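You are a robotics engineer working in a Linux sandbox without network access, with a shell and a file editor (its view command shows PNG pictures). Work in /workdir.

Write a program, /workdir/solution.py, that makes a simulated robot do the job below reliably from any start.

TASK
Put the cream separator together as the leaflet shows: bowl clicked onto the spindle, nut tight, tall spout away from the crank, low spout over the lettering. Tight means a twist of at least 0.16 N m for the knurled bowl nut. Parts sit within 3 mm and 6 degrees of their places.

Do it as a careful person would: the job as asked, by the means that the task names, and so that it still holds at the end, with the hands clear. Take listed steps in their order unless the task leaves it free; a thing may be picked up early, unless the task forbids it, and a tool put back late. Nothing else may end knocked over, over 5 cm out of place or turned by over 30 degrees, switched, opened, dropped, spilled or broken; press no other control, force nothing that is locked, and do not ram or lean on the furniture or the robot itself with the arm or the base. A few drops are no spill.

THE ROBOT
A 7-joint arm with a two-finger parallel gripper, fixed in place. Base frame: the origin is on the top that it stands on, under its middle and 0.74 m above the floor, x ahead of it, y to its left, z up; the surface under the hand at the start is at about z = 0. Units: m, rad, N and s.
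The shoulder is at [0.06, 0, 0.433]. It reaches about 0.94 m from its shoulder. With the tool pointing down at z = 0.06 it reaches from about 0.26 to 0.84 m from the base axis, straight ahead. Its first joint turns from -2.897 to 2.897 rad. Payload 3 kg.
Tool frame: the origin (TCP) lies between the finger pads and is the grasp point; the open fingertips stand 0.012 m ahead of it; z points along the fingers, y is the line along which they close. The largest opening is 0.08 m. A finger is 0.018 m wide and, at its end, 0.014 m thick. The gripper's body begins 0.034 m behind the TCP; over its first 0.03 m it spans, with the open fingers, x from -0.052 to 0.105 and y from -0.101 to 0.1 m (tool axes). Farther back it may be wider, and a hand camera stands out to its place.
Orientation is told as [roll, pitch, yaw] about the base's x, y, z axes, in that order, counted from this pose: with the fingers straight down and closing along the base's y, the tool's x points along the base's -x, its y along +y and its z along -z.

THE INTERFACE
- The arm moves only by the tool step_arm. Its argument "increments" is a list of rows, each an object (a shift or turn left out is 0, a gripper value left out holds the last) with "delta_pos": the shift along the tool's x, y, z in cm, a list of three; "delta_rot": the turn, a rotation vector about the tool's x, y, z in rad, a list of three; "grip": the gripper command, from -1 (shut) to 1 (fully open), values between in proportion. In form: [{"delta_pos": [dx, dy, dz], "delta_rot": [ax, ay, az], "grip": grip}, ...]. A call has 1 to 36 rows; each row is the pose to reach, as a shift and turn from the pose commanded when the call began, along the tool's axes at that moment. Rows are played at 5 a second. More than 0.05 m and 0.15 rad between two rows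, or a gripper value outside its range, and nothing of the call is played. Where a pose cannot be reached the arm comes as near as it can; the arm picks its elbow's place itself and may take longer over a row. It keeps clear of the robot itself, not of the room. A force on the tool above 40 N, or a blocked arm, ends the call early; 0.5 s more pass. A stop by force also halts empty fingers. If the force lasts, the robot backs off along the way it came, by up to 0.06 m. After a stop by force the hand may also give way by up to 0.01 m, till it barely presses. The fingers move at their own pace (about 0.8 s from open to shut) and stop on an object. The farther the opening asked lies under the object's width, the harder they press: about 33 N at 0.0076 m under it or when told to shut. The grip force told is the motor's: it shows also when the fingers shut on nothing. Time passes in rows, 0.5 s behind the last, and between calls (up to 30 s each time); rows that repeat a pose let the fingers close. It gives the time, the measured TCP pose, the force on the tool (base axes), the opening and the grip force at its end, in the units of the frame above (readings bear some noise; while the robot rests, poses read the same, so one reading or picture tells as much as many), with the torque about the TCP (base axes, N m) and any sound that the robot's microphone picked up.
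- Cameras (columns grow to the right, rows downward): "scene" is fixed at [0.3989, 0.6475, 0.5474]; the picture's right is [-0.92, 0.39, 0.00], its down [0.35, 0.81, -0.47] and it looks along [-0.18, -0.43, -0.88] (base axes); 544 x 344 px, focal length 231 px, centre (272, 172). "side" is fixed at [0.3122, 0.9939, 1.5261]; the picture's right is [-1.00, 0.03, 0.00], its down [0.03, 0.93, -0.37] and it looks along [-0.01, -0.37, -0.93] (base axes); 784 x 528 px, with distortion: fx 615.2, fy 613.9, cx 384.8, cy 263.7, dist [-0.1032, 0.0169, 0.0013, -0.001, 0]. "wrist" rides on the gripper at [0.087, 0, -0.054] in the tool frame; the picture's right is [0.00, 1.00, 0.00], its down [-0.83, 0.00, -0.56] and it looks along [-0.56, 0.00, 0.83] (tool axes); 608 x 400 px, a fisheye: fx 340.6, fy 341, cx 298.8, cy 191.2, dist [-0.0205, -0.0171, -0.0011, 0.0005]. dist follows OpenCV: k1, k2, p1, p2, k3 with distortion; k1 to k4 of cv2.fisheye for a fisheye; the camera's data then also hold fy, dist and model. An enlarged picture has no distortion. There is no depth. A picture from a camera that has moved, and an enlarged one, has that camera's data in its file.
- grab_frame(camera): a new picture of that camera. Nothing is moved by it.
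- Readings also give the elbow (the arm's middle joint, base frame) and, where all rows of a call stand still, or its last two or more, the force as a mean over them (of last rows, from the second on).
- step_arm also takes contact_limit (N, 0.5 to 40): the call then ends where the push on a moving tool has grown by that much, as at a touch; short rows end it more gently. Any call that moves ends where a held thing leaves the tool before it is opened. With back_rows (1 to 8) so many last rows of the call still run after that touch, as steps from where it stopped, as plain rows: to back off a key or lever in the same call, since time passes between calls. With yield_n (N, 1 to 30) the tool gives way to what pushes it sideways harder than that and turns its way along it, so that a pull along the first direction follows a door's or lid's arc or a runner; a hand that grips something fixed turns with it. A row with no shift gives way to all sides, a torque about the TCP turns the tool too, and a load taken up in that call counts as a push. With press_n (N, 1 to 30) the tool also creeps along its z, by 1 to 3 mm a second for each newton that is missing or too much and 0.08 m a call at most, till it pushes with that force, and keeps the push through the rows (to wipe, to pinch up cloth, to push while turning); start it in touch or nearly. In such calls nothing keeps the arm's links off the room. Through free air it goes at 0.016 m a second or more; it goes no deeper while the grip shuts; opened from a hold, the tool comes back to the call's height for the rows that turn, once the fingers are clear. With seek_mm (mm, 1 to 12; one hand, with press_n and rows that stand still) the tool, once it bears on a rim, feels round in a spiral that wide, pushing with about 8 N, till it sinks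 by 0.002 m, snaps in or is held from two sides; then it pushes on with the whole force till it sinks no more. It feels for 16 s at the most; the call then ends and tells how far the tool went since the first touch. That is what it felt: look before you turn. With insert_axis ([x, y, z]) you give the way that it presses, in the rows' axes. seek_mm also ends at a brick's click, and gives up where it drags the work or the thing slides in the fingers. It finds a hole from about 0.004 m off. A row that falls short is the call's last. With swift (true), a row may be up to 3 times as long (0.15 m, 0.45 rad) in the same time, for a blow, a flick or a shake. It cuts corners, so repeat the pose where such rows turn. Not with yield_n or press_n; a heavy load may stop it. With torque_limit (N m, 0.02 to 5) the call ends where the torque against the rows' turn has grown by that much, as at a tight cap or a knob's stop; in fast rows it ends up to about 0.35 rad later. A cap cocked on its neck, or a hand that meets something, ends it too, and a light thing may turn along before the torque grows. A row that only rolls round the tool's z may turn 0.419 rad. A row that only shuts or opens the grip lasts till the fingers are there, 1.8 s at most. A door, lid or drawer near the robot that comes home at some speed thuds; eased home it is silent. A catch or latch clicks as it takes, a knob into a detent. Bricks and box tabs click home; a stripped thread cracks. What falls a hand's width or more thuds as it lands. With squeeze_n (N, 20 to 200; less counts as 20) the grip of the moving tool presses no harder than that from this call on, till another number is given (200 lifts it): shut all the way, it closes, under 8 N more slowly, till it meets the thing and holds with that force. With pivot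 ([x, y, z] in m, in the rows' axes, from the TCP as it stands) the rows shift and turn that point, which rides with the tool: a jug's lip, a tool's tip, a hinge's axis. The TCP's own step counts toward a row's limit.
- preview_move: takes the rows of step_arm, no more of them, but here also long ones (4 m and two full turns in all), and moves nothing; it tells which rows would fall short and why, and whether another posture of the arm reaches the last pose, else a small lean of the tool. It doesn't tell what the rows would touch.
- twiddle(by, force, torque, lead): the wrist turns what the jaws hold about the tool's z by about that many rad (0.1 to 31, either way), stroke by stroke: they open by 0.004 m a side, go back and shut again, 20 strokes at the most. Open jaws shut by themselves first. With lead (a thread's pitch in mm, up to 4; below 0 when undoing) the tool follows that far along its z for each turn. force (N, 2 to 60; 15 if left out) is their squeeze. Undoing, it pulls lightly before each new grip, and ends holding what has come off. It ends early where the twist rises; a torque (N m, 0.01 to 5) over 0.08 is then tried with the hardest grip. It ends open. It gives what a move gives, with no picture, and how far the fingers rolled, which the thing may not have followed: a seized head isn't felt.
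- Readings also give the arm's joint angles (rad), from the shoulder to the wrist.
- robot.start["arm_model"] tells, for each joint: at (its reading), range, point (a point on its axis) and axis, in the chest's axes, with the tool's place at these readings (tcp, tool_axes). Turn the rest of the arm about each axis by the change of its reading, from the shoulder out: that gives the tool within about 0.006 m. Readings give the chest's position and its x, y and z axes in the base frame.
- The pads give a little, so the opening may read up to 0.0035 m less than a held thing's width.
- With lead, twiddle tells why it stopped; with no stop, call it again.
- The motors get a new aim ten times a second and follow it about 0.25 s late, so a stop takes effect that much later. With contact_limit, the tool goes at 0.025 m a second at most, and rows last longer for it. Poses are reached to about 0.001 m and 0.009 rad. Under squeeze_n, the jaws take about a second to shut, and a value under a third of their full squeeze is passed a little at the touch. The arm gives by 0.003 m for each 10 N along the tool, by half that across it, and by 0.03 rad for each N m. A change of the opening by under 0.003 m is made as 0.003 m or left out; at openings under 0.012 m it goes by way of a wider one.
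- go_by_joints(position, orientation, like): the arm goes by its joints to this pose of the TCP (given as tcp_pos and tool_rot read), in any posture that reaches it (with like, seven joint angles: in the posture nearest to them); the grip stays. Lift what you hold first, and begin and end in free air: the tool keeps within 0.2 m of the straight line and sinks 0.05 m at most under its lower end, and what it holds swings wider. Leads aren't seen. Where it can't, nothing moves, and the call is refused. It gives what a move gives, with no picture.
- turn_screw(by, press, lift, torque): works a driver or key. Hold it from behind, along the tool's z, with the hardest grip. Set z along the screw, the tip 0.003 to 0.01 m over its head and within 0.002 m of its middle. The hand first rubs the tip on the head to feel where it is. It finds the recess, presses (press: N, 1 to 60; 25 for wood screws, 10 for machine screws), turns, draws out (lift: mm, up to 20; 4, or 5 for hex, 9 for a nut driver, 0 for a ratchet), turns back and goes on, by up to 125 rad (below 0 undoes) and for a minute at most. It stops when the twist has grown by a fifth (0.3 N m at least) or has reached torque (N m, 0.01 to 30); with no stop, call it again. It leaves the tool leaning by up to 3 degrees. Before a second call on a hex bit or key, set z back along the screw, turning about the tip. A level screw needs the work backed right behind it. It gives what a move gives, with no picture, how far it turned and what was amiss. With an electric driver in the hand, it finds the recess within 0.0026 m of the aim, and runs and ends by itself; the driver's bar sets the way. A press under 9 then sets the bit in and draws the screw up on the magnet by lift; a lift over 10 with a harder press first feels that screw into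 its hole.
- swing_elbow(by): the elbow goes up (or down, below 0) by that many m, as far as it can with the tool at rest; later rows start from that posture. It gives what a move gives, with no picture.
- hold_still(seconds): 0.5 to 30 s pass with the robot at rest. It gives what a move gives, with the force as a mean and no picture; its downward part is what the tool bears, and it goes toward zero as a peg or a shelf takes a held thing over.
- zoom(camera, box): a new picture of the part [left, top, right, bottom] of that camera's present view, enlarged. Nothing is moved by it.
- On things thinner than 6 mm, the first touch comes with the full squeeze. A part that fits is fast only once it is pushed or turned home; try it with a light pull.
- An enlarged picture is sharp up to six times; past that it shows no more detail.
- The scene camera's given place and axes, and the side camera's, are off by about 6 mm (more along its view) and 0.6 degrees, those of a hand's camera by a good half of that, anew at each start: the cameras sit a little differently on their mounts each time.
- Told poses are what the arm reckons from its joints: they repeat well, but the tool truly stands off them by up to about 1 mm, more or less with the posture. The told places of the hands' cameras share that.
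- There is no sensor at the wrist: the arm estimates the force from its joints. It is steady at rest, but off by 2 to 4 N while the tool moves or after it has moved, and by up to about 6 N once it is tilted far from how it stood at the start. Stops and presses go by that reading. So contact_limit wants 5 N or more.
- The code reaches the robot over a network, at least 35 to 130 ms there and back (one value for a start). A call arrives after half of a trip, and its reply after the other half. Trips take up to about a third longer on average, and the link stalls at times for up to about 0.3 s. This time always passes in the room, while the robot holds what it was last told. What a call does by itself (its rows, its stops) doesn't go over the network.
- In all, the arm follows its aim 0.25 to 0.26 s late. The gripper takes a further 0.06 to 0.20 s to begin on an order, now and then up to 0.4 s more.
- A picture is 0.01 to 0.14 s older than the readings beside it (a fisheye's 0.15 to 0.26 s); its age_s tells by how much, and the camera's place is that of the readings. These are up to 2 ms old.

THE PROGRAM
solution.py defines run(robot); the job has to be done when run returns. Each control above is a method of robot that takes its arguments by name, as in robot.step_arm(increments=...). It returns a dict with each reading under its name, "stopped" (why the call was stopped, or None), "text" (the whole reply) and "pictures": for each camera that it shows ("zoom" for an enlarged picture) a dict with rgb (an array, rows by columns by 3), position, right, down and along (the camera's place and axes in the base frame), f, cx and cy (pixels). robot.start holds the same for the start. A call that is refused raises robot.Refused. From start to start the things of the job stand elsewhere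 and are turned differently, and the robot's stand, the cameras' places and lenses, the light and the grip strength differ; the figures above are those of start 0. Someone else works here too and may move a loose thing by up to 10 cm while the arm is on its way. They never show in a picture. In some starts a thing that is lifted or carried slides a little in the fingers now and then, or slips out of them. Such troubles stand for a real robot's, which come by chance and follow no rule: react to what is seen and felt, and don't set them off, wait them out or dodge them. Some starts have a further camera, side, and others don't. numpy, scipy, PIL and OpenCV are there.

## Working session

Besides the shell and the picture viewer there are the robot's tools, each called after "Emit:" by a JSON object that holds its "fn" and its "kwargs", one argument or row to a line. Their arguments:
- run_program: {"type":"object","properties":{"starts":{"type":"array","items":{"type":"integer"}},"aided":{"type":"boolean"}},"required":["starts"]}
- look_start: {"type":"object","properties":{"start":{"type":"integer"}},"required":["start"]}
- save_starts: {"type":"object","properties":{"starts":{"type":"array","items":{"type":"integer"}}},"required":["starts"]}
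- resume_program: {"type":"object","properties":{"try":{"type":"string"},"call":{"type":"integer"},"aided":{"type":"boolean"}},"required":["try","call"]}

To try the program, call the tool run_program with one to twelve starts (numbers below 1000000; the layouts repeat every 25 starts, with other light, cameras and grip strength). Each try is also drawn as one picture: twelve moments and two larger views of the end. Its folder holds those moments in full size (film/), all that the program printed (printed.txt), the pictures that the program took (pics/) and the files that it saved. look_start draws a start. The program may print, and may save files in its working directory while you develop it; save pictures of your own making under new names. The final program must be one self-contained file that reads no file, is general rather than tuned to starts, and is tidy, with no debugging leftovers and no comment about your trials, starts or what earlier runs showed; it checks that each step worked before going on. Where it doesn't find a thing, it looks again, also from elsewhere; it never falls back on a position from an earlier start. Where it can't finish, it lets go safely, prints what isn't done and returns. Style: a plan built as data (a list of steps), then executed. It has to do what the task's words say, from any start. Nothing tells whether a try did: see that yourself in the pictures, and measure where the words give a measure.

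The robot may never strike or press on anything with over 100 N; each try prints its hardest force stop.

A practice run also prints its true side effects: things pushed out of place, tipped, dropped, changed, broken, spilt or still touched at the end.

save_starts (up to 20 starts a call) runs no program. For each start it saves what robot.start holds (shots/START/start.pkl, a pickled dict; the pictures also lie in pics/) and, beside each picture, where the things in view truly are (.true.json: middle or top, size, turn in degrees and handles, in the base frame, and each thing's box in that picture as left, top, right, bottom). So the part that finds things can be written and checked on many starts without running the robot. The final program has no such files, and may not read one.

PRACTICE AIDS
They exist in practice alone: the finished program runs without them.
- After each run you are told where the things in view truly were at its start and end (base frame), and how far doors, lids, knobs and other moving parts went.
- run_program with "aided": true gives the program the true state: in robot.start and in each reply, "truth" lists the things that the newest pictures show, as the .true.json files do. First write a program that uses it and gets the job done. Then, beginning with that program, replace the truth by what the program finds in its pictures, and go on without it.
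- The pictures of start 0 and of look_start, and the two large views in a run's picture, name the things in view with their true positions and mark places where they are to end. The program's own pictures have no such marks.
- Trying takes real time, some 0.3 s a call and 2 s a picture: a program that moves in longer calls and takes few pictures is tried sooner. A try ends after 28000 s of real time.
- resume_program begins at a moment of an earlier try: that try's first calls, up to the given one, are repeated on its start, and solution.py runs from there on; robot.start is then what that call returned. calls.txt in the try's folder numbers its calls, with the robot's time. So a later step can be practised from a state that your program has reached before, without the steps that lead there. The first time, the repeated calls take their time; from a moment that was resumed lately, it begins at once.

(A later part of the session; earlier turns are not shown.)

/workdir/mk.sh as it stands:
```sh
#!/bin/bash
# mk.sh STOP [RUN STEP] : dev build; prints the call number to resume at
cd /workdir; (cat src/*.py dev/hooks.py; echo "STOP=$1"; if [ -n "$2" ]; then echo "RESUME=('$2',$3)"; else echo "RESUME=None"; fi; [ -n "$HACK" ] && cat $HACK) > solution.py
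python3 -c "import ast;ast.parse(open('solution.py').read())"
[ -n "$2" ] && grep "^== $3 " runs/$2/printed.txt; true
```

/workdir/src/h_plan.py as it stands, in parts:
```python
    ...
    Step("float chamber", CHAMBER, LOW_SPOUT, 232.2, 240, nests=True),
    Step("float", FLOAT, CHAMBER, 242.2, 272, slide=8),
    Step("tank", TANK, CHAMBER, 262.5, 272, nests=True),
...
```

```bash
cd /workdir; cat dev/sim.py; cat dev/hooks.py; cat tmp/at.py; ls runs | tail -30
```

```text
# kinematic stand-in: whole job with perfect perception. sim.py RUN[:seed] ...
exec(open('/workdir/dev/lib.py').read())
class Refused(Exception): pass
class Fake:
    Refused=Refused
    def __init__(s,start): s.start=start; s.K=Kinematics(start); s.j=np.array(start['joint angles']); s.gap=0.08; s.force=0; s.n=0; s.worst=0; s.job=None; s.near=(1,'')
    def read(s,stopped=None,text=''):
        s.n+=1; P=s.K.forward(s.j)[0]; s.worst=max(s.worst,abs(s.j[2]))
        return {'tcp_pos':P.p,'tool_rot':Rotation.from_matrix(P.R@TOOL_DOWN).as_euler('xyz'),'joint angles':s.j,'finger_gap':s.gap,'finger_force':s.force,'stopped':stopped,'text':text}
    def step_arm(s,increments,**k):
        P=s.K.forward(s.j)[0]; last=Pose()
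        for row in increments:
            if 'grip' in row:
                s.gap,s.force=(row['grip']+1)*0.04,0
                if s.gap==0 and 'squeeze_n' in k: s.gap,s.force=s.job.lasthold.width,30
                continue
            d=Pose(np.array(row.get('delta_pos',[0,0,0]))/100,turn(row.get('delta_rot',[0,0,0])))
            assert norm(d.p-last.p)<0.05 and norm(turn_of(d.R@last.R.T))<0.15; last=d
            j=s.K.solve(P@d,s.j,0.0)
            if j is None: break
            s.j=j
        return s.read(text='heard: snap' if k.get('contact_limit')==14 else '')
    def go_by_joints(s,position,orientation,like): s.j=np.array(like); return s.read()
class SimJob(Job):
    def choose(s,step): part,hold=Job.choose(s,step); s.lasthold=hold; s.log.append(f"t{math.degrees(part.pose.tilt):.0f}{'' if part.shape is step.shape else NAME[part.shape][:5]}g{GRIPS[hold.shape].index(hold.grip)}/{math.degrees(angle_between((part.pose@hold.pose).axis,-UP)):.0f}") if part.pose.tilt>0.4 or part.shape is not step.shape else 0; return part,hold
    def inspect(s,thing): return Thing(thing.shape,thing.pose,0.9)
    def in_hand(s): pass
    def click(s,step): pass
    def tighten(s,step): pass
    def nest(s,goal): return True
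    def take_stock(s,views,spots):
        if s.fell: s.scene.loose.append(s.fell); s.fell=None
    def let_go(s):
        Job.let_go(s); p=s.astray
        if 0.3<p.pose.tilt<1: s.fell=p.at(upright([*p.pose.p[:2],s.scene.spots(p.pose.p,0,0)[0,2]]))
    def shove(s,part):
        r=s.planner.shove(part); s.log.append('shove' if r else 'noshove')
        if r: s.fell=part.shifted(r[1].p-r[0].p-0.008*unit(r[1].p-r[0].p))
        return Job.shove(s,part)
    def account_for(s,step,fastened=False):
        seat=s.seat(step); m=seat(step.shape.middle); az=s.kinematics.azimuth(seat.p)
        if step.shape in SPOUTS and not s.gets_to(s.over(m,0.3)): s.log.append('noview')
        s.astray=None; s.scene.stack.append(Thing(step.shape,seat))
_rt=Planner.route
def route(p,start,joints,goal,load,bj):
    r=_rt(p,start,joints,goal,load,bj)
    if bj and not r: JOB.log.append('noroute')
    elif bj:
        off=max(norm((p.kinematics.forward(c[-1])[0].p-e.p)[:2]) for c,e in zip(r,(start,goal)))
        if off>0.005: JOB.log.append(f'aside{off*1000:.0f}/{min(p.load_room(j,load) for c in r for a,b in zip([c[0]]+waypoints(c),waypoints(c)) for j in between(a,b,0.05))*1000:.0f}')
    return r
Planner.route=route
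def toss(sc,t,rng,tilt):
    for _ in range(200):
        spot=sc.spots(t.middle+np.r_[rng.uniform(-.12,.12,2),0],0,0)[0]; q=sc.mat.pose.inverse(spot)
        n=t.at(resting(t.shape,tilt,rng.uniform(0,math.tau)).shifted(spot))
        if abs(q[0])<0.44 and -0.2<q[1]<0.2 and abs(sc.height(n.cloud))<0.001 and all(min(o.distance(n.cloud).min(),n.distance(o.cloud).min())>0.001 for o in sc.things(t) if norm(o.middle-n.middle)<o.shape.radius+n.shape.radius): return sc.update(t,n)
    return t
def make(arg):
    global JOB
    run,*seed=arg.split(':'); st=runstates(run)[0]; rob=Fake(st['start']); JOB=rob.job=job=SimJob(rob); job.log=[]; job.fell=None; job.arm.look=lambda *a:None
    job.scene=sc=Scene(up(st['stack'][0])); job.planner=Planner(job.kinematics,sc); sc.leaflets=[up(t) for t in st['fixtures'][-1:]]; sc.loose=[up(t) for t in st['loose']]
    if seed:
        rng=np.random.default_rng(int(seed[0])); parts=[t for t in sc.loose if t.shape in GRIPS]
        for i in rng.permutation(len(parts))[:5]:
            t=parts[i]; toss(sc,t,rng,rng.choice(t.shape.rests) if t.shape is not STOPPER else t.shape.rests[0])
    return job,rob
if __name__=='__main__':
  for arg in sys.argv[1:]:
    job,rob=make(arg); T=time.time(); print('##',arg)
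    try:
        f=job.scene.mat.pose; job.rise(max(0,0.42-job.arm.pose.p[2])); job.move_over(f([0.29,0.26,0.05]),0.54); job.survey()
        for step in PLAN:
            n=rob.n; rob.worst=0; job.fit_part(step)
            if job.log or rob.worst>1.1 or rob.n-n>40: print('  ',step.name,*job.log,f'calls {rob.n-n} j3 {rob.worst:.1f}',flush=True)
            job.log=[]
    except Trouble as e: print('   FAILED',e,job.log[:6])
    print(f'   {time.time()-T:.0f}s',flush=True)


# ======== development hooks (never part of the final file)
import pickle, time, os, traceback
np.set_printoptions(precision=3, suppress=True, linewidth=200)
NAME = {v: k for k, v in list(globals().items()) if isinstance(v, Shape)}
TRUE = {'copper distributor':DISTRIBUTOR,'skimming disc':DISC,'brass top disc':TOP_DISC,'bowl hood':HOOD,'tall milk spout':TALL_SPOUT,'low cream spout':LOW_SPOUT,'float chamber':CHAMBER,'copper float':FLOAT,'milk tank':TANK,'tank stopper':STOPPER,'bowl bottom':BOWL}
LOG = dict(calls=0, views=[], truth=None, t0=time.time(), job=None)
def f1(v): return '[' + ' '.join(f'{x:.1f}' for x in v) + ']'
def desc(t):
    if t is None: return 'None'
    F = LOG['job'].scene.mat.pose if LOG['job'].scene else Pose()
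    s = f"{NAME.get(t.shape)} {f1(F.inverse(t.pose.p)*1000)} tilt {math.degrees(t.pose.tilt):.1f} yaw {math.degrees(wrap(t.pose.yaw-F.yaw)):.0f} s{t.score:.2f}"
    c = t.pose(t.shape.middle + [0.029 if t.shape in (TALL_SPOUT, LOW_SPOUT) else 0, 0, 0])
    xs = [x for x in LOG['truth'] or [] if TRUE.get(x['name']) is t.shape]
    if xs:
        x = min(xs, key=lambda x: norm(c - x['centre'])); s += f" err {f1((c - x['centre'])*1000)} true tilt {x['tilt']}"
    return s
class Proxy:
    def __init__(s, robot): s.r = robot; s.start = robot.start; s.Refused = robot.Refused
    def __getattr__(s, name):
        def call(**kw):
            LOG['calls'] += 1
            r = getattr(s.r, name)(**kw)
            if r.get('truth') is not None: LOG['truth'] = r['truth']
            if name not in ('zoom', 'grab_frame', 'preview_move', 'hold_still'):
                now = tool_pose(r); cmd = LOG.get('cmd')
                if name == 'step_arm' and cmd and not r['stopped']:
                    row = kw['increments'][-1]; cmd = cmd @ Pose(np.array(row.get('delta_pos', [0,0,0]))/100, turn(row.get('delta_rot', [0,0,0])))
                elif name == 'go_by_joints': cmd = tool_pose(dict(tcp_pos=kw['position'], tool_rot=kw['orientation']))
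                else: cmd = now
                LOG['cmd'] = cmd; E = f"e{f1((now.p-cmd.p)*1000)}r{norm(turn_of(now.R@cmd.R.T))*1000:.0f}"
                F = LOG['job'].scene.mat.pose if LOG['job'] and LOG['job'].scene else Pose()
                opt = {k: v for k, v in kw.items() if k not in ('increments', 'position', 'orientation', 'like')}
                extra = [l for l in r['text'].split('\n') if l.split(':')[0] not in ('mean force','mean moment','clock','tcp_pos','tool_rot','force','moment','finger_gap','finger_force','joint angles','elbow','chest position','chest axes','stops so far',"joints allow a turn about the tool's z of")]
                if not LOG.get('quiet'): print(f"    #{LOG['calls']} {name[:4]}{len(kw.get('increments', ''))} {opt or ''} t{r['clock']} p{f1(F.inverse(r['tcp_pos'])*1000)} {E} j{'%.2f,%.2f'%(r['joint angles'][2],r['joint angles'][4])} F{f1(r['force'])} g{r['finger_gap']*1000:.1f}/{r['finger_force']:.0f} {' '.join(extra).replace('the force on the tool changed by as much as was asked','touch').split('; the commanded pose')[0]}")
            return r
        return call
_vi = View.__init__
def _init(self, picture, corr, grip):
    _vi(self, picture, corr, grip); LOG['last'] = self; self.rgb = picture['rgb']; self.call = LOG['calls']
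    small = {k: v for k, v in picture.items() if k != 'rgb'}
    LOG['views'].append(dict(call=LOG['calls'], pic=small, corr=(corr.p, corr.R), tool=(grip.pose.p, grip.pose.R), gap=LOG['job'].arm.gap, truth=LOG['truth'])); self.rec = LOG['views'][-1]
View.__init__ = _init
def draw(v, t, others=()):
    im = (255*(v.rgb[..., ::-1]/255.)**0.8).astype(np.uint8).copy(); P, T = v.outline(t, others)
    if len(P):
        for u, s in zip(v.pixels(P), v.agreement(P, v.normals(P, T), 0.35*MM)): cv2.circle(im, (int(u[0]*8), int(u[1]*8)), 9, (0,255,0) if s > 0.5 else (255,0,255), -1, cv2.LINE_AA, 3)
    cv2.putText(im, f"{v.call} {NAME.get(t.shape)} {t.score:.2f}", (4, 20), 0, 0.7, (0,255,255), 2)
    cv2.imwrite(f"o{v.call:03d}_{NAME.get(t.shape)}.jpg", im)
pk = lambda t: t and (NAME[t.shape], t.pose.p, t.pose.R, t.score)
up = lambda t: t and Thing(globals()[t[0]], Pose(t[1], t[2]), t[3])
_fit = fit
def fit(thing, views, doubt, others=()):
    t = _fit(thing, views, doubt, others); who = traceback.extract_stack(limit=2)[0].name
    if who not in ('search', 'take_stock', '<genexpr>', 'calibrate', '<lambda>', 'matched', 'best_spin', 'rummage'):
        print(f"  {who}@{views[-1].call}: {desc(t)} moved {f1((t.middle-thing.middle)*1000)}"); draw(views[-1], t, others)
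        views[-1].rec.setdefault('fits', []).append(dict(who=who, prior=pk(thing), result=pk(t), doubt=doubt, others=[pk(o) for o in others]))
    return t
def traced(cls, name, show):
    old = getattr(cls, name)
    def new(self, *a, **k):
        t0 = time.time(); r = old(self, *a, **k); print(f"  {name} ({time.time()-t0:.1f}s): {show(self, r, *a)}"); return r
    setattr(cls, name, new)
traced(Job, 'find_housing', lambda j, r: f"{j.scene.mat.pose.p} {j.scene.mat.pose.yaw:.3f} corr {f1(j.arm.correction.p*1000)} {f1(turn_of(j.arm.correction.R)*1000)}")
traced(Job, 'survey', lambda j, r, *a: '\n     ' + '\n     '.join(desc(t) for t in j.scene.leaflets + j.scene.loose))
traced(Job, 'look_round', lambda j, r, *a: ' | '.join(desc(t) for t in j.scene.loose if norm((t.middle-a[0].middle)[:2]) < 0.16))
traced(Scene, 'rummage', lambda j, r, *a: [desc(t) for t in r])
def hdesc(part, h): return f"{NAME[h.shape]} grip {GRIPS[h.shape].index(h.grip)} z{h.pose.p[2]*1000:.0f} open {h.opening*1000:.0f} lean {math.degrees(angle_between(h.pose.axis, -UP)):.0f} tool tilt {math.degrees(angle_between((part.pose@h.pose).axis, -UP)):.0f}" if h else 'None'
traced(Planner, 'any_grasp', lambda p, r, part, *a: hdesc(part, r))
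traced(Planner, 'shove', lambda p, r, part: r and f"from {f1(p.scene.mat.pose.inverse(r[0].p)*1000)} to {f1(p.scene.mat.pose.inverse(r[1].p)*1000)}")
_si = Planner.shut_in_by
def _shut(p, c):
    r = _si(p, c)
    if r: print('  shut in:', [desc(t) for t in r])
    return r
Planner.shut_in_by = _shut
traced(Job, 'park', lambda j, r, *a: desc(j.scene.loose[-1]))
_bs = best_spin
def best_spin(thing, views, *a):
    t = _bs(thing, views, *a); others = a[0] if a else ()
    if traceback.extract_stack(limit=2)[0].name != 'search': print(f"  spin@{views[-1].call}: {desc(t)} was {math.degrees(wrap(t.pose.yaw-thing.pose.yaw)):.0f} off"); draw(views[-1], t, others)
    return t
_af = Job.account_for
def _account(self, step, **k):
    n = len(self.scene.stack); seat = self.seat(step); _af(self, step, **k)
    if len(self.scene.stack) > n:
        t = self.scene.stack[-1]; print("  seat", desc(t), "off", f1(seat.inverse(t.pose.p) * 1000)); draw(LOG['last'], t, self.scene.stack[:-1])
Job.account_for = _account
def state(j):
    s = j.scene
    return dict(calls=LOG['calls'], corr=(j.arm.correction.p, j.arm.correction.R), fixtures=[pk(t) for t in [s.pedestal, s.mast] + s.leaflets], stack=[pk(t) for t in s.stack], loose=[pk(t) for t in s.loose], mat=pk(s.mat), start=LOG['start'])
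STATES = {}
_ji = Job.__init__
def _jinit(self, robot): LOG['job'] = self; _ji(self, robot)
Job.__init__ = _jinit
_fp = Job.fit_part
def _fit_part(self, step):
    k = PLAN.index(step); STATES[k] = state(self); LOG['fails'] = 0
    print(f"== {k} {step.name} after call {LOG['calls']} real {time.time()-LOG['t0']:.0f}s")
    if k == 0 and 'after_survey' in globals(): after_survey(self)
    if k >= STOP: raise SystemExit
    try: return _fp(self, step)
    except Trouble: raise
    except Exception: print('Error', traceback.format_exc()[-900:]); raise
Job.fit_part = _fit_part
_run = run
def run(robot):
    robot = Proxy(robot); LOG['truth'] = robot.start.get('truth')
    try:
        if RESUME:
            S = pickle.load(open(f'/workdir/runs/{RESUME[0]}/states.pkl', 'rb'))[RESUME[1]]; now = robot.start
            robot.start = LOG['start'] = S['start']; job = Job(robot); LOG['calls'] = S['calls']
            job.arm.reading = now; job.arm.aim = job.arm.pose; job.arm.correction = Pose(*S['corr'])
            job.scene = s = Scene(up(S['mat'])); job.planner = Planner(job.kinematics, s)
            s.leaflets, s.stack, s.loose = ([up(t) for t in S[k]] for k in ('fixtures', 'stack', 'loose'))
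            s.leaflets = s.leaflets[-1:]
            if 'hack' in globals(): hack(job)
            for step in PLAN[RESUME[1]:]: job.fit_part(step)
        else:
            LOG['start'] = {k: v for k, v in robot.start.items() if k != 'truth'}; _run(robot)
    except SystemExit: pass
    except Exception: print(traceback.format_exc()[-900:])
    finally:
        pickle.dump(STATES, open('states.pkl', 'wb')); pickle.dump(LOG['views'], open('views.pkl', 'wb'))
        print('-' * 1 + ' ' * 2000 + f"done real {time.time()-LOG['t0']:.0f}s")
__name__='x'
exec(open('/workdir/dev/sim.py').read())
from collections import Counter
def at_step(run,K):
    job,rob=make(run); st=runstates(run)[K]; sc=job.scene
    sc.stack=[up(t) for t in st['stack']]; sc.loose=[up(t) for t in st['loose']]
    V=[v for v in pickle.load(open(f'/workdir/runs/{run}/views.pkl','rb')) if v['call']<=st['calls']][-1]
    rob.j=job.kinematics.solve(Pose(*V['tool'])); job.arm.reading=rob.read(); job.arm.aim=job.arm.pose
    return job,rob
def lastfit(run,name):
    for v in pickle.load(open(f'/workdir/runs/{run}/views.pkl','rb'))[::-1]:
        for f in v.get('fits',[]):
            if f['result'][0]==name and f['who']=='inspect': return up(f['result'])
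def why(P,part):
    C=Counter(); sc=P.scene; K=P.kinematics; ok=[]
    for h in holds_on(part):
        if not downward(part.pose,h): continue
        tool=part.pose@h.first; w=way_in(part,h); g=Thing(hand(h.opening),tool); gi=GRIPS[part.shape].index(h.grip)
        if sc.height(g.sketch)<MM: r='ground'
        elif room_to_enter(g,w,[part],COLUMN[:6])<MM: r='self'
        elif h.grip.skew and not P.may_slide(part,tool@h.pose.inverse): r='slide'
        elif room_to_enter(g,w,sc.things(part),COLUMN)<=1.5*MM: r='hit '+'+'.join(sorted({SN[o.shape] for o in sc.things(part) if room_to_enter(g,w,[o],COLUMN)<=1.5*MM}))
        else:
            j=K.solve(tool)
            if j is None: r='ik'
            elif P.forearm_room(j,part)<0.02: r='forearm '+'+'.join(SN[o.shape] for o in sc.things(part,sc.pedestal) if room(K.forearm(j),[o],ample=0.05)<0.02)
            elif P.strain(tool,part)==np.inf: r='ik above'
            else: r='ok'; ok.append(h)
        C[gi,r]+=1
    for k,v in sorted(C.items()): print('  ',k,v)
    return ok
SN={v:k for k,v in SH.items()}
024_start6
024_start8
024_start9
025_start17
026_start17
027_start10
027_start11
027_start12
027_start2
027_start4
027_start5
028_start31
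028_start32
028_start33
028_start34
028_start37
028_start38
029_start37
030_start25
030_start26
030_start28
030_start35
030_start36
030_start39
030_start40
030_start41
030_start42
030_start43
030_start44
030_start62
```

```bash
cd /workdir; export OMP_NUM_THREADS=1; sed -i 's/Step("float", FLOAT, CHAMBER, 242.2, 272, slide=8)/Step("float", FLOAT, CHAMBER, 242.2, 272, slide=2)/' src/h_plan.py; grep -n '"float"' src/h_plan.py; cat dev/lib.py | head -20
(timeout 560 python3 dev/sim.py 030_start40 030_start26 030_start44 > tmp/r1.txt 2>&1 &) ; timeout 560 python3 dev/sim.py 030_start43 030_start39 030_start41 > tmp/r2.txt 2>&1; sleep 5; cat tmp/r1.txt tmp/r2.txt
```

```text
47:    Step("float", FLOAT, CHAMBER, 242.2, 272, slide=2),
import glob,pickle,sys,time
sys.path.insert(0,'/workdir')
for f in sorted(glob.glob('/workdir/src/*.py')): exec(compile(open(f).read(),f,'exec'))
from mont import mont
np.set_printoptions(precision=3,suppress=True,linewidth=170)
def mkview(pic,corr=Pose(),gap=0.08):
    MOUNT=Pose([0.0866,0,-0.0536],np.array([[0,1,0],[-0.8276,0,-0.5613],[-0.5613,0,0.8276]]).T)
    v=View(pic,corr,Thing(hand(gap),told_camera(pic)@MOUNT.inverse)); v.rgb=pic['rgb']; 
    v.gripper=Thing(Shape(*hand(gap).solids[:7]),v.gripper.pose)
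    return v
def overlay(v,things,others=(),r=1.2,gamma=0.8):
    im=(255*(v.rgb[...,::-1]/255.)**gamma).astype(np.uint8).copy()
    for t in things:
        P,T=v.outline(t,[o for o in others if o is not t])
        if not len(P): continue
        a=v.agreement(P,v.normals(P,T),0.35*MM)
        for u,s in zip(v.pixels(P),a): cv2.circle(im,(int(u[0]*8),int(u[1]*8)),int(r*8),(0,255,0) if s>0.5 else (255,0,255),-1,cv2.LINE_AA,3)
    return im
def tune(make,x,pose,vs,steps=(3,1.5,0.7,0.3),names=None,others=()):
    x=np.array(x,float)
## 030_start40
   nut aside82/17 calls 39 j3 0.4
   stopper t84g6/31 calls 16 j3 0.1
   108s
## 030_start26
   bowl bottom noroute noroute noroute calls 14 j3 0.5
   hood t90g1/33 t90g1/33 calls 47 j3 0.1
   stopper aside21/25 t85g5/20 t86g5/26 calls 50 j3 0.2
   314s
## 030_start44
   bowl bottom noroute aside12/25 noroute calls 12 j3 0.1
   125s
## 030_start43
   bowl bottom noroute t100g0/18 t106g0/46 calls 29 j3 0.2
   nut aside75/25 calls 39 j3 0.4
   stopper t104g2/16 t86g0/26 calls 45 j3 0.1
   234s
## 030_start39
   bowl bottom noroute calls 12 j3 0.1
hood: there was no room for the hand round it
hood: it is not to be seen on the table
   hood t0milk g0/7 noshove calls 37 j3 0.1
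   stopper t84g6/46 calls 15 j3 0.1
   163s
## 030_start41
   bowl bottom noroute t0skimmg0/0 t0skimmg0/0 t106g0/22 t106g0/48 calls 65 j3 0.1
```

```bash
cd /workdir; cat src/f_arm.py src/g_scene.py; sed -n 190,235p src/j_job.py
```

```text
SHORT = "it fell short"


class Arm:
    """The robot's controls, in terms of poses in the base frame."""

    def __init__(self, robot):
        self.robot, self.reading = robot, robot.start
        self.kinematics = Kinematics(robot.start)
        picture = robot.start["pictures"]["wrist"]
        self.lens = Lens(picture)
        self.mount = self.pose.inverse @ told_camera(picture)
        self.correction = Pose()             # from the camera's told place to its true one
        self.aim = self.pose                 # the pose last commanded, from which rows count
        self.closed_on = 0.0
        self.heard_click = False

    @property
    def pose(self):
        return tool_pose(self.reading)

    @property
    def here(self):
        """The aim, moved to where the tool is, which may have given way to something."""
        return Pose(self.pose.p, self.aim.R)

    @property
    def gap(self):
        return self.reading["finger_gap"]

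    @property
    def joints(self):
        return np.array(self.reading["joint angles"])

    def do(self, control, aim=None, **arguments):
        """Calls a control that is to end at the aim; gives the reason if it was stopped."""
        self.reading = getattr(self.robot, control)(**arguments)
        self.heard_click |= bool(re.search("^heard.*(snap|click)", self.reading["text"], re.MULTILINE))
        if aim is None or self.reading["stopped"]:
            self.aim = self.pose
        elif aim is self.aim or "yield_n" in arguments:
            self.aim = aim
        else:
            self.aim = self.pose if apart(aim, self.pose) > 0.004 else partway(aim, self.pose, 0.5)
        return self.reading["stopped"]

    def glide(self, *goals, pace=0.04, **options):
        """Moves the tool along straight lines through the goals, by at most `pace` a row."""
        path, last = [], self.here
        for goal in goals:
            count = 1 + int(max(norm(goal.p - last.p) / pace, norm(turn_of(goal.R @ last.R.T)) / 0.14))
            path += [partway(last, goal, k / count) for k in range(1, count + 1)]
            last = goal
        while path:
            steps = [self.aim.inverse @ pose for pose in path[:18]]
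            rows = [{"delta_pos": (100 * step.p).tolist(), "delta_rot": turn_of(step.R).tolist()} for step in steps]
            aim, path = path[len(rows) - 1], path[len(rows):]
            if self.do("step_arm", aim, increments=rows, **options) or apart(aim, self.pose) > 0.008:
                return self.reading["stopped"] or SHORT
        return None

    def swing_to(self, joints):
        """Goes through free air to that posture."""
        goal = self.kinematics.forward(joints)[0]
        orientation = Rotation.from_matrix(goal.R @ TOOL_DOWN).as_euler("xyz")
        return self.do("go_by_joints", goal, position=goal.p.tolist(), orientation=orientation.tolist(), like=joints.tolist())

    def travel(self, goal):
        """Goes to a pose high above everything; says whether it is within reach."""
        joints = self.kinematics.solve(goal)
        try:
            return joints is not None and not self.swing_to(joints)
        except self.robot.Refused:
            return False

    def set_gap(self, gap, **options):
        return self.do("step_arm", self.aim, increments=[{"grip": float(np.clip(gap / 0.04 - 1, -1, 1))}], **options)

    def close(self, force):
        if self.set_gap(0, squeeze_n=force):
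            self.glide(self.aim.shifted(UP * MM))
            self.set_gap(0)
        self.closed_on = self.gap

    @property
    def gripping(self):
        return self.gap > max(MM, 0.6 * self.closed_on) and self.reading["finger_force"] > 3

    def aimed(self, point, distance, yaw, tilt=0.0, off=0.5):
        """The tool pose whose camera has the point at that distance, `off` rad from the fingers' direction."""
        R = turn(UP * yaw) @ turn([0, tilt, 0]) @ TOOL_DOWN
        return Pose(point - R @ (distance * np.array([-math.sin(off), 0, math.cos(off)]) + self.mount.p), R)

    def look(self, points=None, border=0.0):
        """A view from the hand once it has settled: all of it, or enlarged round the points."""
        time.sleep(0.4)
        if points is None:
            picture = self.robot.grab_frame(camera="wrist")["pictures"]["wrist"]
        else:
            q = (self.pose @ self.mount @ self.correction).inverse(np.reshape(points, (-1, 3)))
            uv = self.lens.pixels(q)
            half = max(50, np.ptp(uv, axis=0).max() / 2 + border / norm(q).mean() * self.lens.focal[0])
            middle = np.clip((uv.min(0) + uv.max(0)) / 2, 50, self.lens.size - 50)
            box = np.clip([middle - half, middle + half], 0, self.lens.size).astype(int)
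            picture = self.robot.zoom(camera="wrist", box=box.ravel().tolist())["pictures"]["zoom"]
        return View(picture, self.correction, Thing(Shape(*hand(self.gap).solids[:7]), self.pose))


# ---------------------------------------------------------------- the scene

ASTRIDE = 0.24               # about the tilt of a part that stands across the mat's edge


def grid(centre, half_x, half_y, step):
    xs, ys = (np.arange(-half, half + step / 2, step) for half in (half_x, half_y))
    return centre(np.stack(np.meshgrid(xs, ys, [0.0]), -1).reshape(-1, 3))


def housing_in(view):
    """The best fit of the housing among the red places of the view."""
    spots = grid(Pose(UP * 0.01), 0.8, 0.8, 0.006)
    cups = spots + 0.1 * UP
    red = view.within(view.pixels(cups)) & (norm(view.lookup(view.tint, cups) - RED) < 0.4)
    guesses = distinct(scan(HOUSING, 0, circle(24), view, spots[red], 0.004), 4)
    return max((fit(guess, [view], spread(0.004, 0.006, 0.015, 0.1)) for guess in guesses), key=lambda t: t.score, default=None)


def calibrate(housing, views, pad_views):
    """The camera's offset on its mount, and the housing's pose, on which all views agree."""
    doubt = np.r_[[0.004] * 3, [0.007] * 3, 0.02, 0.02, 0.001, 0.1]

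    def matched(thing, view, off, error):
        alone = fit(thing, [view], off)
        points, uv, normals, weight = edge_matches(alone, view, 0.5 * MM)
        return view, thing, alone.pose.inverse(points), uv, normals * weight[:, None] * view.scale(thing.middle) / error

    def unpack(x):
        x = x * doubt
        return Pose(x[:3], turn(x[3:6])), upright([*(housing.pose.p[:2] + x[6:8]), 0.01 + x[8]], housing.pose.yaw + x[9])

    def misses(x):
        correction, pose = unpack(x)
        rows = [x]
        for view, thing, points, uv, normals in matches:
            points = (pose if thing is housing else thing.pose)(points)
            rows.append(((view.lens.pixels((view.told @ correction).inverse(points)) - uv) * normals).sum(1))
        return np.concatenate(rows)

    matches = [matched(housing, view, spread(0.006, 0.005, 0.015, 0.03), 2 * MM) for view in views]
    rough = least_squares(misses, np.zeros(10)).x
    for view in pad_views:
        view.camera, view.gripper = view.told @ unpack(rough)[0], Thing(PADS, view.gripper.pose)
        matches.append(matched(view.gripper, view, spread(0.001, 0.001, 0.003, 0.003), 0.6 * MM))
    correction, pose = unpack(least_squares(misses, rough).x)
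    return correction, Thing(HOUSING, pose)


def overlap(a, b):
    """Whether two things would take up the same room."""
    return norm(a.middle - b.middle) < a.shape.radius + b.shape.radius and (
        min(a.distance(b.cloud).min(), b.distance(a.cloud).min()) < -6 * MM or norm(a.middle - b.middle) < 0.015)


def borrowed(thing, view, known):
    """The share of the thing's edges that the view shows in front of known things, whose own they may be."""
    points = view.outline(thing, most=100)[0]
    behind = 2 * points - view.camera.p
    hidden = [other.hides(behind, view.camera.p) for other in known if other.shape is not HOLDER]
    return np.any(hidden, 0).mean() if len(points) else 1.0


def views_of(thing, views, others):
    """Those of the views that show most of the thing."""
    return [view for view in views if view.shows(thinned(thing.cloud, 60), others).mean() > 0.8]


class Scene:
    """What is known of the things on the table."""

    def __init__(self, housing):
        self.mat = Thing(MAT, housing.pose)
        self.pedestal, self.mast = Thing(PEDESTAL, Pose()), Thing(MAST, Pose())
        self.leaflets = []
        self.stack = [housing]
        self.loose = []
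        self.mirages = []                    # finds that a closer look did not bear out

    def things(self, *without):
        return [thing for thing in [self.pedestal, self.mast, *self.leaflets, *self.stack, *self.loose] if thing not in without]

    def spots(self, centre, half_x, half_y, step=0.003):
        """Places round the centre where something could rest, on the mat or the table."""
        spots = grid(Pose([*centre[:2], self.mat.pose.p[2]], self.mat.pose.R), half_x, half_y, step)
        spots[self.inset(spots) < -MM, 2] -= 0.01
        return spots

    def inset(self, points):
        """How far inside the mat's edge the points are; below zero outside it."""
        q, (low, high) = self.mat.pose.inverse(points), MAT.bounds
        return np.minimum(q - low, high - q)[:, :2].min(1)

    def grounded(self, thing, view):
        """The thing stood straight if nothing could tilt it, and slid along the line of sight till it rests."""
        ray = thing.middle - view.camera.p
        over_mat = self.inset(thing.sketch) > 0
        if thing.pose.tilt < 0.2 and over_mat.all() == over_mat.any():
            thing = thing.at(thing.pose.turned(turn_of(swing(thing.pose.axis, UP)), thing.middle))
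        for _ in range(2):
            thing = thing.shifted(-ray / ray[2] * np.clip(self.height(thing.cloud), -0.01, 0.01))
        return thing

    def search(self, shape, count, views, spots):
        """Up to `count` things of this shape on the spots, apart from those known."""
        known, fits, found = self.stack + self.loose, [], []
        for thing in known:
            if thing.shape is not HOLDER:
                spots = spots[norm((spots - thing.middle)[:, :2]) > 0.02]
        brink = spots[abs(self.inset(spots)) < 0.6 * shape.radius]
        for tilt, places in [(shape.rests[0], spots), (ASTRIDE, brink), *((tilt, spots) for tilt in shape.rests[1:])]:
            yaws = circle(30) if tilt % math.pi else circle(24)[:6] if shape is HOLDER else [0]
            seen_in = {guess: view for view in views for guess in scan(shape, tilt, yaws, view, places, 2 * MM)}
            for guess in distinct(seen_in, count + 3):
                view, showing = seen_in[guess], views_of(guess, views, known)
                thing = fit(guess, [view], spread(0.003, 0.003, 0.12, 0.2), known)
                if shape in SPOUTS and thing.score > 0.4:
                    thing = best_spin(thing, [view], known)
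                if len(showing) > 1:
                    thing = fit(thing, showing, spread(0.002, 0.003, 0.08, 0.05), known)
                thing.score -= (max(0, colour_miss(thing, [view], known) - 0.2) + (0.15 if tilt > 2 else 0)
                                + 0.6 * max(0, borrowed(thing, view, known + self.leaflets) - 0.3))
                thing.score -= 0.15 * self.doubted(thing)
                fits.append(self.grounded(thing, view))
            found = []
            for thing in sorted(fits, key=lambda t: -t.score):
                if len(found) < count and thing.score > 0.4 and not any(overlap(thing, other) for other in known + found):
                    found.append(thing)
            if len(found) == count and found[-1].score > 0.6:
                break
        return found

    def perches(self, centre, half):
        """Places round the centre, each on top of whatever stands there."""
        def cells(points):
            return tuple(np.rint((points - centre)[:, :2] / 0.007).clip(-50, 50).astype(int).T)

        spots, tops = self.spots(centre, half, half), np.full((101, 101), -np.inf)
        for thing in self.stack + self.loose:
            np.maximum.at(tops, cells(thing.cloud), thing.cloud[:, 2])
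        spots[:, 2] = np.maximum(spots[:, 2], tops[cells(spots)])
        return spots

    def rummage(self, shape, views, spots):
        """At most one thing of this shape that lies on one of the spots, at any slant."""
        known, fits = self.stack + self.loose, []
        for view in views:
            guesses = [guess for tilt in circle(24)[:13] for guess in scan(shape, tilt, circle(4 + int(26 * math.sin(tilt))), view, spots, 2 * MM)]
            for guess in distinct([guess for guess in guesses if all(norm(guess.middle - other.middle) > 0.015 for other in known)], 8):
                doubt = spread(0.002, 0.02, 0.12, 0.12)
                doubt[:3, :3] = doubt[:3, :3] @ swing(UP, guess.middle - view.camera.p).T
                thing = fit(fit(fit(guess, [view], doubt, known), views, doubt, known), views, doubt / 4, known)
                if shape in SPOUTS and thing.score > 0.4:
                    thing = best_spin(thing, views, known)
                thing.score -= max(0, colour_miss(thing, views, known) - 0.2) + 0.15 * self.doubted(thing)
                thing.score -= 0.6 * max(0, borrowed(thing, view, self.leaflets) - 0.3)
                fits.append(thing)
        return distinct([thing for thing in fits if thing.score > 0.45 and not any(overlap(thing, other) for other in known)], 1)

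    def take_stock(self, wanted, views, spots):
        """Forgets the loose things that are gone from their places, looks for those that are missing, and gives these."""
        for thing in list(self.loose):
            near = views_of(thing, views, self.things(thing))
            if near and max(fit(thing, [view], spread(0.003, 0.002, 0.04, 0.04)).score for view in near) < 0.36:
                self.loose.remove(thing)
        old = len(self.loose)
        for shape in (TANK, CHAMBER, LOW_SPOUT, TALL_SPOUT, DISC, TOP_DISC, DISTRIBUTOR, FLOAT, HOLDER, HOOD, BOWL, NUT, STOPPER):
            count = wanted.count(shape) - len(self.loose_like(shape))
            if count > 0:
                self.loose += self.search(shape, count, views, spots)
        return self.loose[old:]

    def dismiss(self, thing):
        self.loose.remove(thing)
        self.mirages.append(thing)

    def doubted(self, thing):
        return any(other.shape is thing.shape and norm(other.middle - thing.middle) < 0.02 for other in self.mirages)

    def on_stack(self, thing):
        return norm((thing.middle - self.mat.pose.p)[:2]) < 0.05

    def update(self, old, new):
        self.loose[self.loose.index(old)] = new
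        return new

    def loose_like(self, shape):
        return [thing for thing in self.loose if thing.shape is shape]

    def height(self, points):
        """How far the lowest of the points is above the mat or the table."""
        return min(self.mat.distance(points).min(), points[:, 2].min() - self.mat.pose.p[2] + 0.01)


def boxed(points, low, high):
    for k in (2, 0, 1):
        points = points[(points[:, k] > low[k]) & (points[:, k] < high[k])]
    return points


def room(thing, others, rises=(0,), ample=0.025):
    """The least distance between the thing, raised by each of the rises, and the others."""
    corners = thing.pose(list(itertools.product(*np.transpose(thing.shape.bounds))))
    low, high = corners.min(0) - ample, corners.max(0) + ample + UP * max(rises)
    clouds = [other.cloud for other in others if (other.middle + other.shape.radius > low).all()
              and (other.middle - other.shape.radius < high).all()]
    points = boxed(np.concatenate(clouds + [np.zeros((0, 3))]), low, high)
    points = thing.pose.inverse(np.concatenate([points[points[:, 2] > low[2] + rise] - UP * rise for rise in rises]))
    low, high = thing.shape.bounds
    return thing.shape.distance(boxed(points, low - ample, high + ample)).min(initial=ample)
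        twists = [size * np.r_[np.cross(axis, part.middle - tool.p), axis] for size, axis in zip((0.02, 0.08, 0.03), tool.R.T)]
        doubt = np.array(slips + twists)
        seen = fit(part, views, doubt, self.scene.stack)
        if seen.score < 0.65:
            seen = max(seen, fit(part, views, 3 * doubt, self.scene.stack), key=lambda t: t.score)
        if part.shape in SPOUTS:
            views.append(self.arm.look(part.sketch))
            if len(views[1].outline(Thing(TUBES[part.shape], seen.pose), [seen])[0]) > 25:
                seen = best_spin(seen, views, self.scene.stack, 0.25)
        if seen.score > 0.35:
            self.held = replace(self.held, pose=like_spun(seen, part).pose.inverse @ tool)

    # ----- taking a part

    def look_closely(self, part, gripper):
        """Corrects the places of the part and of what stands close to it or to the gripper."""
        scene = self.scene
        near = [thing for thing in scene.loose if thing is not part
                and min(room(gripper, [thing], COLUMN[:5]), room(part, [thing]) + 0.008) < 0.015]
        for thing in near + [part]:
            seen = self.inspect(thing)
            if seen and seen.score > 0.45:
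                seen = scene.update(thing, seen)
            elif thing is part or seen and seen.score < 0.2 and not scene.doubted(thing):
                scene.dismiss(thing)
                self.look_round(thing)
                raise Trouble("things are not where they were")
        return seen

    def hover_at(self, part, hold):
        above = hover(part, hold)
        self.move(above, above.p[2] - (part.pose @ hold.first).p[2])

    def approach(self, part, seat=None):
        """Hovers over the part, ready to take it; gives it with the hold, or None if the hand has no room."""
        scene, planner = self.scene, self.planner
        for second_look in (False, True, True):
            part = scene.update(part, squared_up(part))
            hold = planner.any_grasp(part, seat)
            if second_look and not hold:
                break
            gripper = Thing(hand(hold.opening), part.pose @ hold.first) if hold else Thing(hand(0.08), Pose(part.middle, TOOL_DOWN))
            planner.tried.append(gripper.pose)
            self.arm.set_gap(hold.opening if hold else 0.08)
            in_sight = hold and planner.in_sight(part, hold)
            if in_sight:
```

```bash
cd /workdir; cat tmp/r1.txt tmp/r2.txt | tail -22; pkill -f dev/sim.py; rm -rf tmp/src_v031; cp -r src tmp/src_v031; ./mk.sh 99; tail -3 solution.py; wc solution.py; cat dev/brief.sh dev/step.sh; df -h /workdir | tail -1
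```

```text
## 030_start26
   bowl bottom noroute noroute noroute calls 14 j3 0.5
   hood t90g1/33 t90g1/33 calls 47 j3 0.1
   stopper aside21/25 t85g5/20 t86g5/26 calls 50 j3 0.2
   314s
## 030_start44
   bowl bottom noroute aside12/25 noroute calls 12 j3 0.1
   125s
## 030_start43
   bowl bottom noroute t100g0/18 t106g0/46 calls 29 j3 0.2
   nut aside75/25 calls 39 j3 0.4
   stopper t104g2/16 t86g0/26 calls 45 j3 0.1
   234s
## 030_start39
   bowl bottom noroute calls 12 j3 0.1
hood: there was no room for the hand round it
hood: it is not to be seen on the table
   hood t0milk g0/7 noshove calls 37 j3 0.1
   stopper t84g6/46 calls 15 j3 0.1
   163s
## 030_start41
   bowl bottom noroute t0skimmg0/0 t0skimmg0/0 t106g0/22 t106g0/48 calls 65 j3 0.1
        print('-' * 1 + ' ' * 2000 + f"done real {time.time()-LOG['t0']:.0f}s")
STOP=99
RESUME=None
  2179  12797 109401 solution.py
#!/bin/bash
# brief.sh RUN... : troubles, force stops and odd things per run
for r in "$@"; do echo "#### $r"; awk '/^== /{step=$0; next} /^[a-z][a-z0-9 ]*: /||/Trouble|Error|Refused/||/exceed|blocked|heard|fell short|left the/{ if(step!=""){print step; step=""} print substr($0,1,230)}' runs/$r/printed.txt | uniq -c | sed 's/^ *1 //'; done
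#!/bin/bash
# step.sh RUN K [N] : first N lines of step K
awk -v k="$2" '/^== /{on=($2==k)} on' /workdir/runs/$1/printed.txt | sed 's/ e\[[^]]*\]r[0-9]*//; s/ true tilt/ tt/' | head -${3:-40} | cut -c1-${4:-175}
/dev/vda        252G  3.9G   78G   5% /
```

Emit:
{"fn": "run_program", "kwargs": {
  "starts": [20,21,22,23,24,64,65,68,69,51,58,56],
  "aided": false
}}

```text
start 20: the program ran to its end; ended at 940 s after 405 calls; force stops 1, the hardest at 40 N; side effects: none; picture: runs/031_start20/film.png
truly, at the start (base frame, m): copper distributor middle [0.709, 0.16, 0.022], turned -10.0 degrees; skimming disc middle [0.552, 0.276, 0.022], turned 135.0 degrees; skimming disc middle [0.488, 0.339, 0.022], turned 135.0 degrees; skimming disc middle [0.443, 0.414, 0.022], turned 43.0 degrees; skimming disc middle [0.249, 0.468, 0.022], turned -109.0 degrees; skimming disc middle [0.389, 0.491, 0.022], turned 101.0 degrees; skimming disc middle [0.233, 0.594, 0.022], turned 135.0 degrees; brass top disc middle [0.615, 0.212, 0.023], turned 135.0 degrees; bowl hood middle [0.366, 0.067, 0.064], turned 147.0 degrees; tall milk spout middle [0.491, -0.038, 0.054], turned 63.0 degrees; low cream spout middle [0.547, 0.138, 0.031], turned -45.0 degrees; float chamber middle [0.152, 0.513, 0.03], turned 135.0 degrees; copper float middle [0.043, 0.663, 0.023], turned 149.0 degrees; milk tank middle [0.0, 0.544, 0.044], turned 135.0 degrees; tank stopper middle [0.07, 0.336, 0.04], turned -17.0 degrees; bowl bottom middle [0.431, 0.24, 0.073], turned 135.0 degrees
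truly, at the end (base frame, m): copper distributor middle [0.286, 0.328, 0.124], turned 36.0 degrees; skimming disc middle [0.286, 0.329, 0.184], turned 170.0 degrees; skimming disc middle [0.286, 0.329, 0.164], turned 174.0 degrees; skimming disc middle [0.287, 0.329, 0.134], turned 42.0 degrees; skimming disc middle [0.286, 0.329, 0.174], turned -145.0 degrees; skimming disc middle [0.287, 0.329, 0.154], turned 114.0 degrees; skimming disc middle [0.286, 0.329, 0.144], turned 112.0 degrees; brass top disc middle [0.286, 0.329, 0.194], turned 155.0 degrees; bowl hood middle [0.287, 0.329, 0.166], turned -175.0 degrees; tall milk spout middle [0.307, 0.309, 0.172], turned -45.0 degrees; low cream spout middle [0.306, 0.35, 0.229], turned 45.0 degrees; float chamber middle [0.285, 0.329, 0.262], turned 101.0 degrees; copper float middle [0.284, 0.33, 0.265], turned -159.0 degrees; milk tank middle [0.284, 0.328, 0.307], turned 101.0 degrees; tank stopper middle [0.285, 0.329, 0.324], turned -9.0 degrees; bowl bottom middle [0.286, 0.329, 0.169], turned 153.0 degrees
401 step1  t934.7 p[0.7 2.1 346.8] e[-0.1 0.5 3.2]r0 j-0.21,-0.26 F[-0.9 -1.0 0.7] g27.9/0 
    #402 step4  t936.1 p[1.1 1.5 401.7] e[0.2 0.7 -0.1]r2 j-0.18,-0.24 F[-1.5 -1.5 0.6] g27.9/0 
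    #403 step1  t937.4 p[1.1 1.5 401.5] e[0.2 0.7 -0.3]r2 j-0.18,-0.24 F[-1.6 -1.5 0.6] g70.5/0 
  seat STOPPER [1.0 2.2 273.8] tilt 0.5 yaw -59 s0.80 off [1.4 1.6 0.1]
The separator is together.
    #405 step3  t939.7 p[0.5 1.5 490.0] e[0.6 -0.1 -0.2]r3 j-0.15,-0.22 F[-2.9 -0.3 0.5] g70.5/0 
-                                                                                                                                                                                                                                                                                                                                                                                                                                                                                                                                                                                                                                                                                                                                                                                                                                                                                                                                                                                                                                                                                                                                                                                                                                                                                                                                                                                                                                                                                                                                                                                                                                                                                                                                                                                                                                                                                                                                                                                                                                                                                done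 real 6664s

start 21: the program ran to its end; ended at 1450 s after 650 calls; force stops 2, the hardest at 40 N; side effects: none; picture: runs/031_start21/film.png
truly, at the start (base frame, m): copper distributor middle [0.744, 0.118, 0.022], turned 153.0 degrees; skimming disc middle [0.587, 0.241, 0.022], turned 135.0 degrees; skimming disc middle [0.54, 0.32, 0.022], turned 114.0 degrees; skimming disc middle [0.474, 0.388, 0.022], turned -166.0 degrees; skimming disc middle [0.396, 0.431, 0.022], turned 135.0 degrees; skimming disc middle [0.361, 0.513, 0.022], turned -33.0 degrees; skimming disc middle [0.269, 0.559, 0.022], turned 135.0 degrees; brass top disc middle [0.651, 0.177, 0.023], turned 135.0 degrees; bowl hood middle [0.319, 0.087, 0.061], turned 131.0 degrees; tall milk spout middle [0.473, -0.059, 0.054], turned -156.0 degrees; low cream spout middle [0.582, 0.102, 0.031], turned -45.0 degrees; float chamber middle [0.213, 0.483, 0.03], turned -48.0 degrees; copper float middle [0.119, 0.731, 0.019], turned 66.0 degrees; milk tank middle [0.088, 0.56, 0.044], turned 143.0 degrees; tank stopper middle [0.139, 0.297, 0.016], turned 98.0 degrees; bowl bottom middle [0.423, 0.204, 0.033], turned -131.0 degrees
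truly, at the end (base frame, m): copper distributor middle [0.321, 0.294, 0.124], turned -159.0 degrees; skimming disc middle [0.321, 0.294, 0.174], turned -69.0 degrees; skimming disc middle [0.321, 0.294, 0.184], turned 93.0 degrees; skimming disc middle [0.321, 0.294, 0.134], turned -94.0 degrees; skimming disc middle [0.321, 0.294, 0.144], turned 111.0 degrees; skimming disc middle [0.321, 0.294, 0.164], turned -30.0 degrees; skimming disc middle [0.321, 0.294, 0.154], turned 131.0 degrees; brass top disc middle [0.322, 0.294, 0.194], turned -112.0 degrees; bowl hood middle [0.322, 0.294, 0.166], turned -123.0 degrees; tall milk spout middle [0.343, 0.273, 0.172], turned -45.0 degrees; low cream spout middle [0.343, 0.314, 0.229], turned 45.0 degrees; float chamber middle [0.321, 0.294, 0.262], turned -67.0 degrees; copper float middle [0.32, 0.293, 0.265], turned 97.0 degrees; milk tank middle [0.322, 0.294, 0.307], turned 111.0 degrees; tank stopper middle [0.322, 0.294, 0.324], turned 26.0 degrees; bowl bottom middle [0.321, 0.294, 0.169], turned -41.0 degrees
6 step1  t1445.3 p[-4.4 2.5 349.5] e[0.2 -0.6 2.4]r5 j0.15,1.17 F[1.4 -0.8 -2.0] g27.7/0 
    #647 step4  t1446.7 p[-4.7 2.7 405.1] e[0.0 -0.1 0.4]r4 j0.14,1.06 F[1.7 -1.1 -1.8] g27.7/0 
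    #648 step1  t1447.9 p[-4.4 2.7 404.9] e[-0.2 0.1 0.2]r4 j0.14,1.06 F[0.5 -1.7 -1.6] g70.0/0 
  seat STOPPER [-0.1 0.7 274.1] tilt 0.3 yaw -24 s0.65 off [-0.5 0.9 0.4]
The separator is together.
    #650 step3  t1450.2 p[-4.2 3.1 490.2] e[-0.3 -0.3 0.4]r4 j0.11,0.93 F[1.4 -2.7 -1.1] g70.0/0 
-                                                                                                                                                                                                                                                                                                                                                                                                                                                                                                                                                                                                                                                                                                                                                                                                                                                                                                                                                                                                                                                                                                                                                                                                                                                                                                                                                                                                                                                                                                                                                                                                                                                                                                                                                                                                                                                                                                                                                                                                                                                                                done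 real 8378s

start 22: the program ran to its end; ended at 600 s after 301 calls; force stops 0; side effects: none; picture: runs/031_start22/film.png
truly, at the start (base frame, m): copper distributor middle [0.513, -0.316, 0.012], turned 102.0 degrees; skimming disc middle [0.535, -0.045, 0.022], turned 90.0 degrees; skimming disc middle [0.535, 0.045, 0.022], turned 90.0 degrees; skimming disc middle [0.548, 0.145, 0.022], turned 106.0 degrees; skimming disc middle [0.535, 0.225, 0.022], turned 90.0 degrees; skimming disc middle [0.535, 0.315, 0.022], turned 90.0 degrees; skimming disc middle [0.278, 0.254, 0.022], turned -88.0 degrees; brass top disc middle [0.535, -0.135, 0.023], turned 90.0 degrees; bowl hood middle [0.257, 0.096, 0.064], turned -97.0 degrees; tall milk spout middle [0.287, -0.175, 0.054], turned 105.0 degrees; low cream spout middle [0.434, -0.139, 0.031], turned -90.0 degrees; float chamber middle [0.41, 0.376, 0.03], turned 173.0 degrees; copper float middle [0.441, 0.589, 0.023], turned 80.0 degrees; milk tank middle [0.335, 0.535, 0.044], turned 90.0 degrees; tank stopper middle [0.252, 0.39, 0.014], turned 21.0 degrees; bowl bottom middle [0.406, 0.051, 0.04], turned 92.0 degrees
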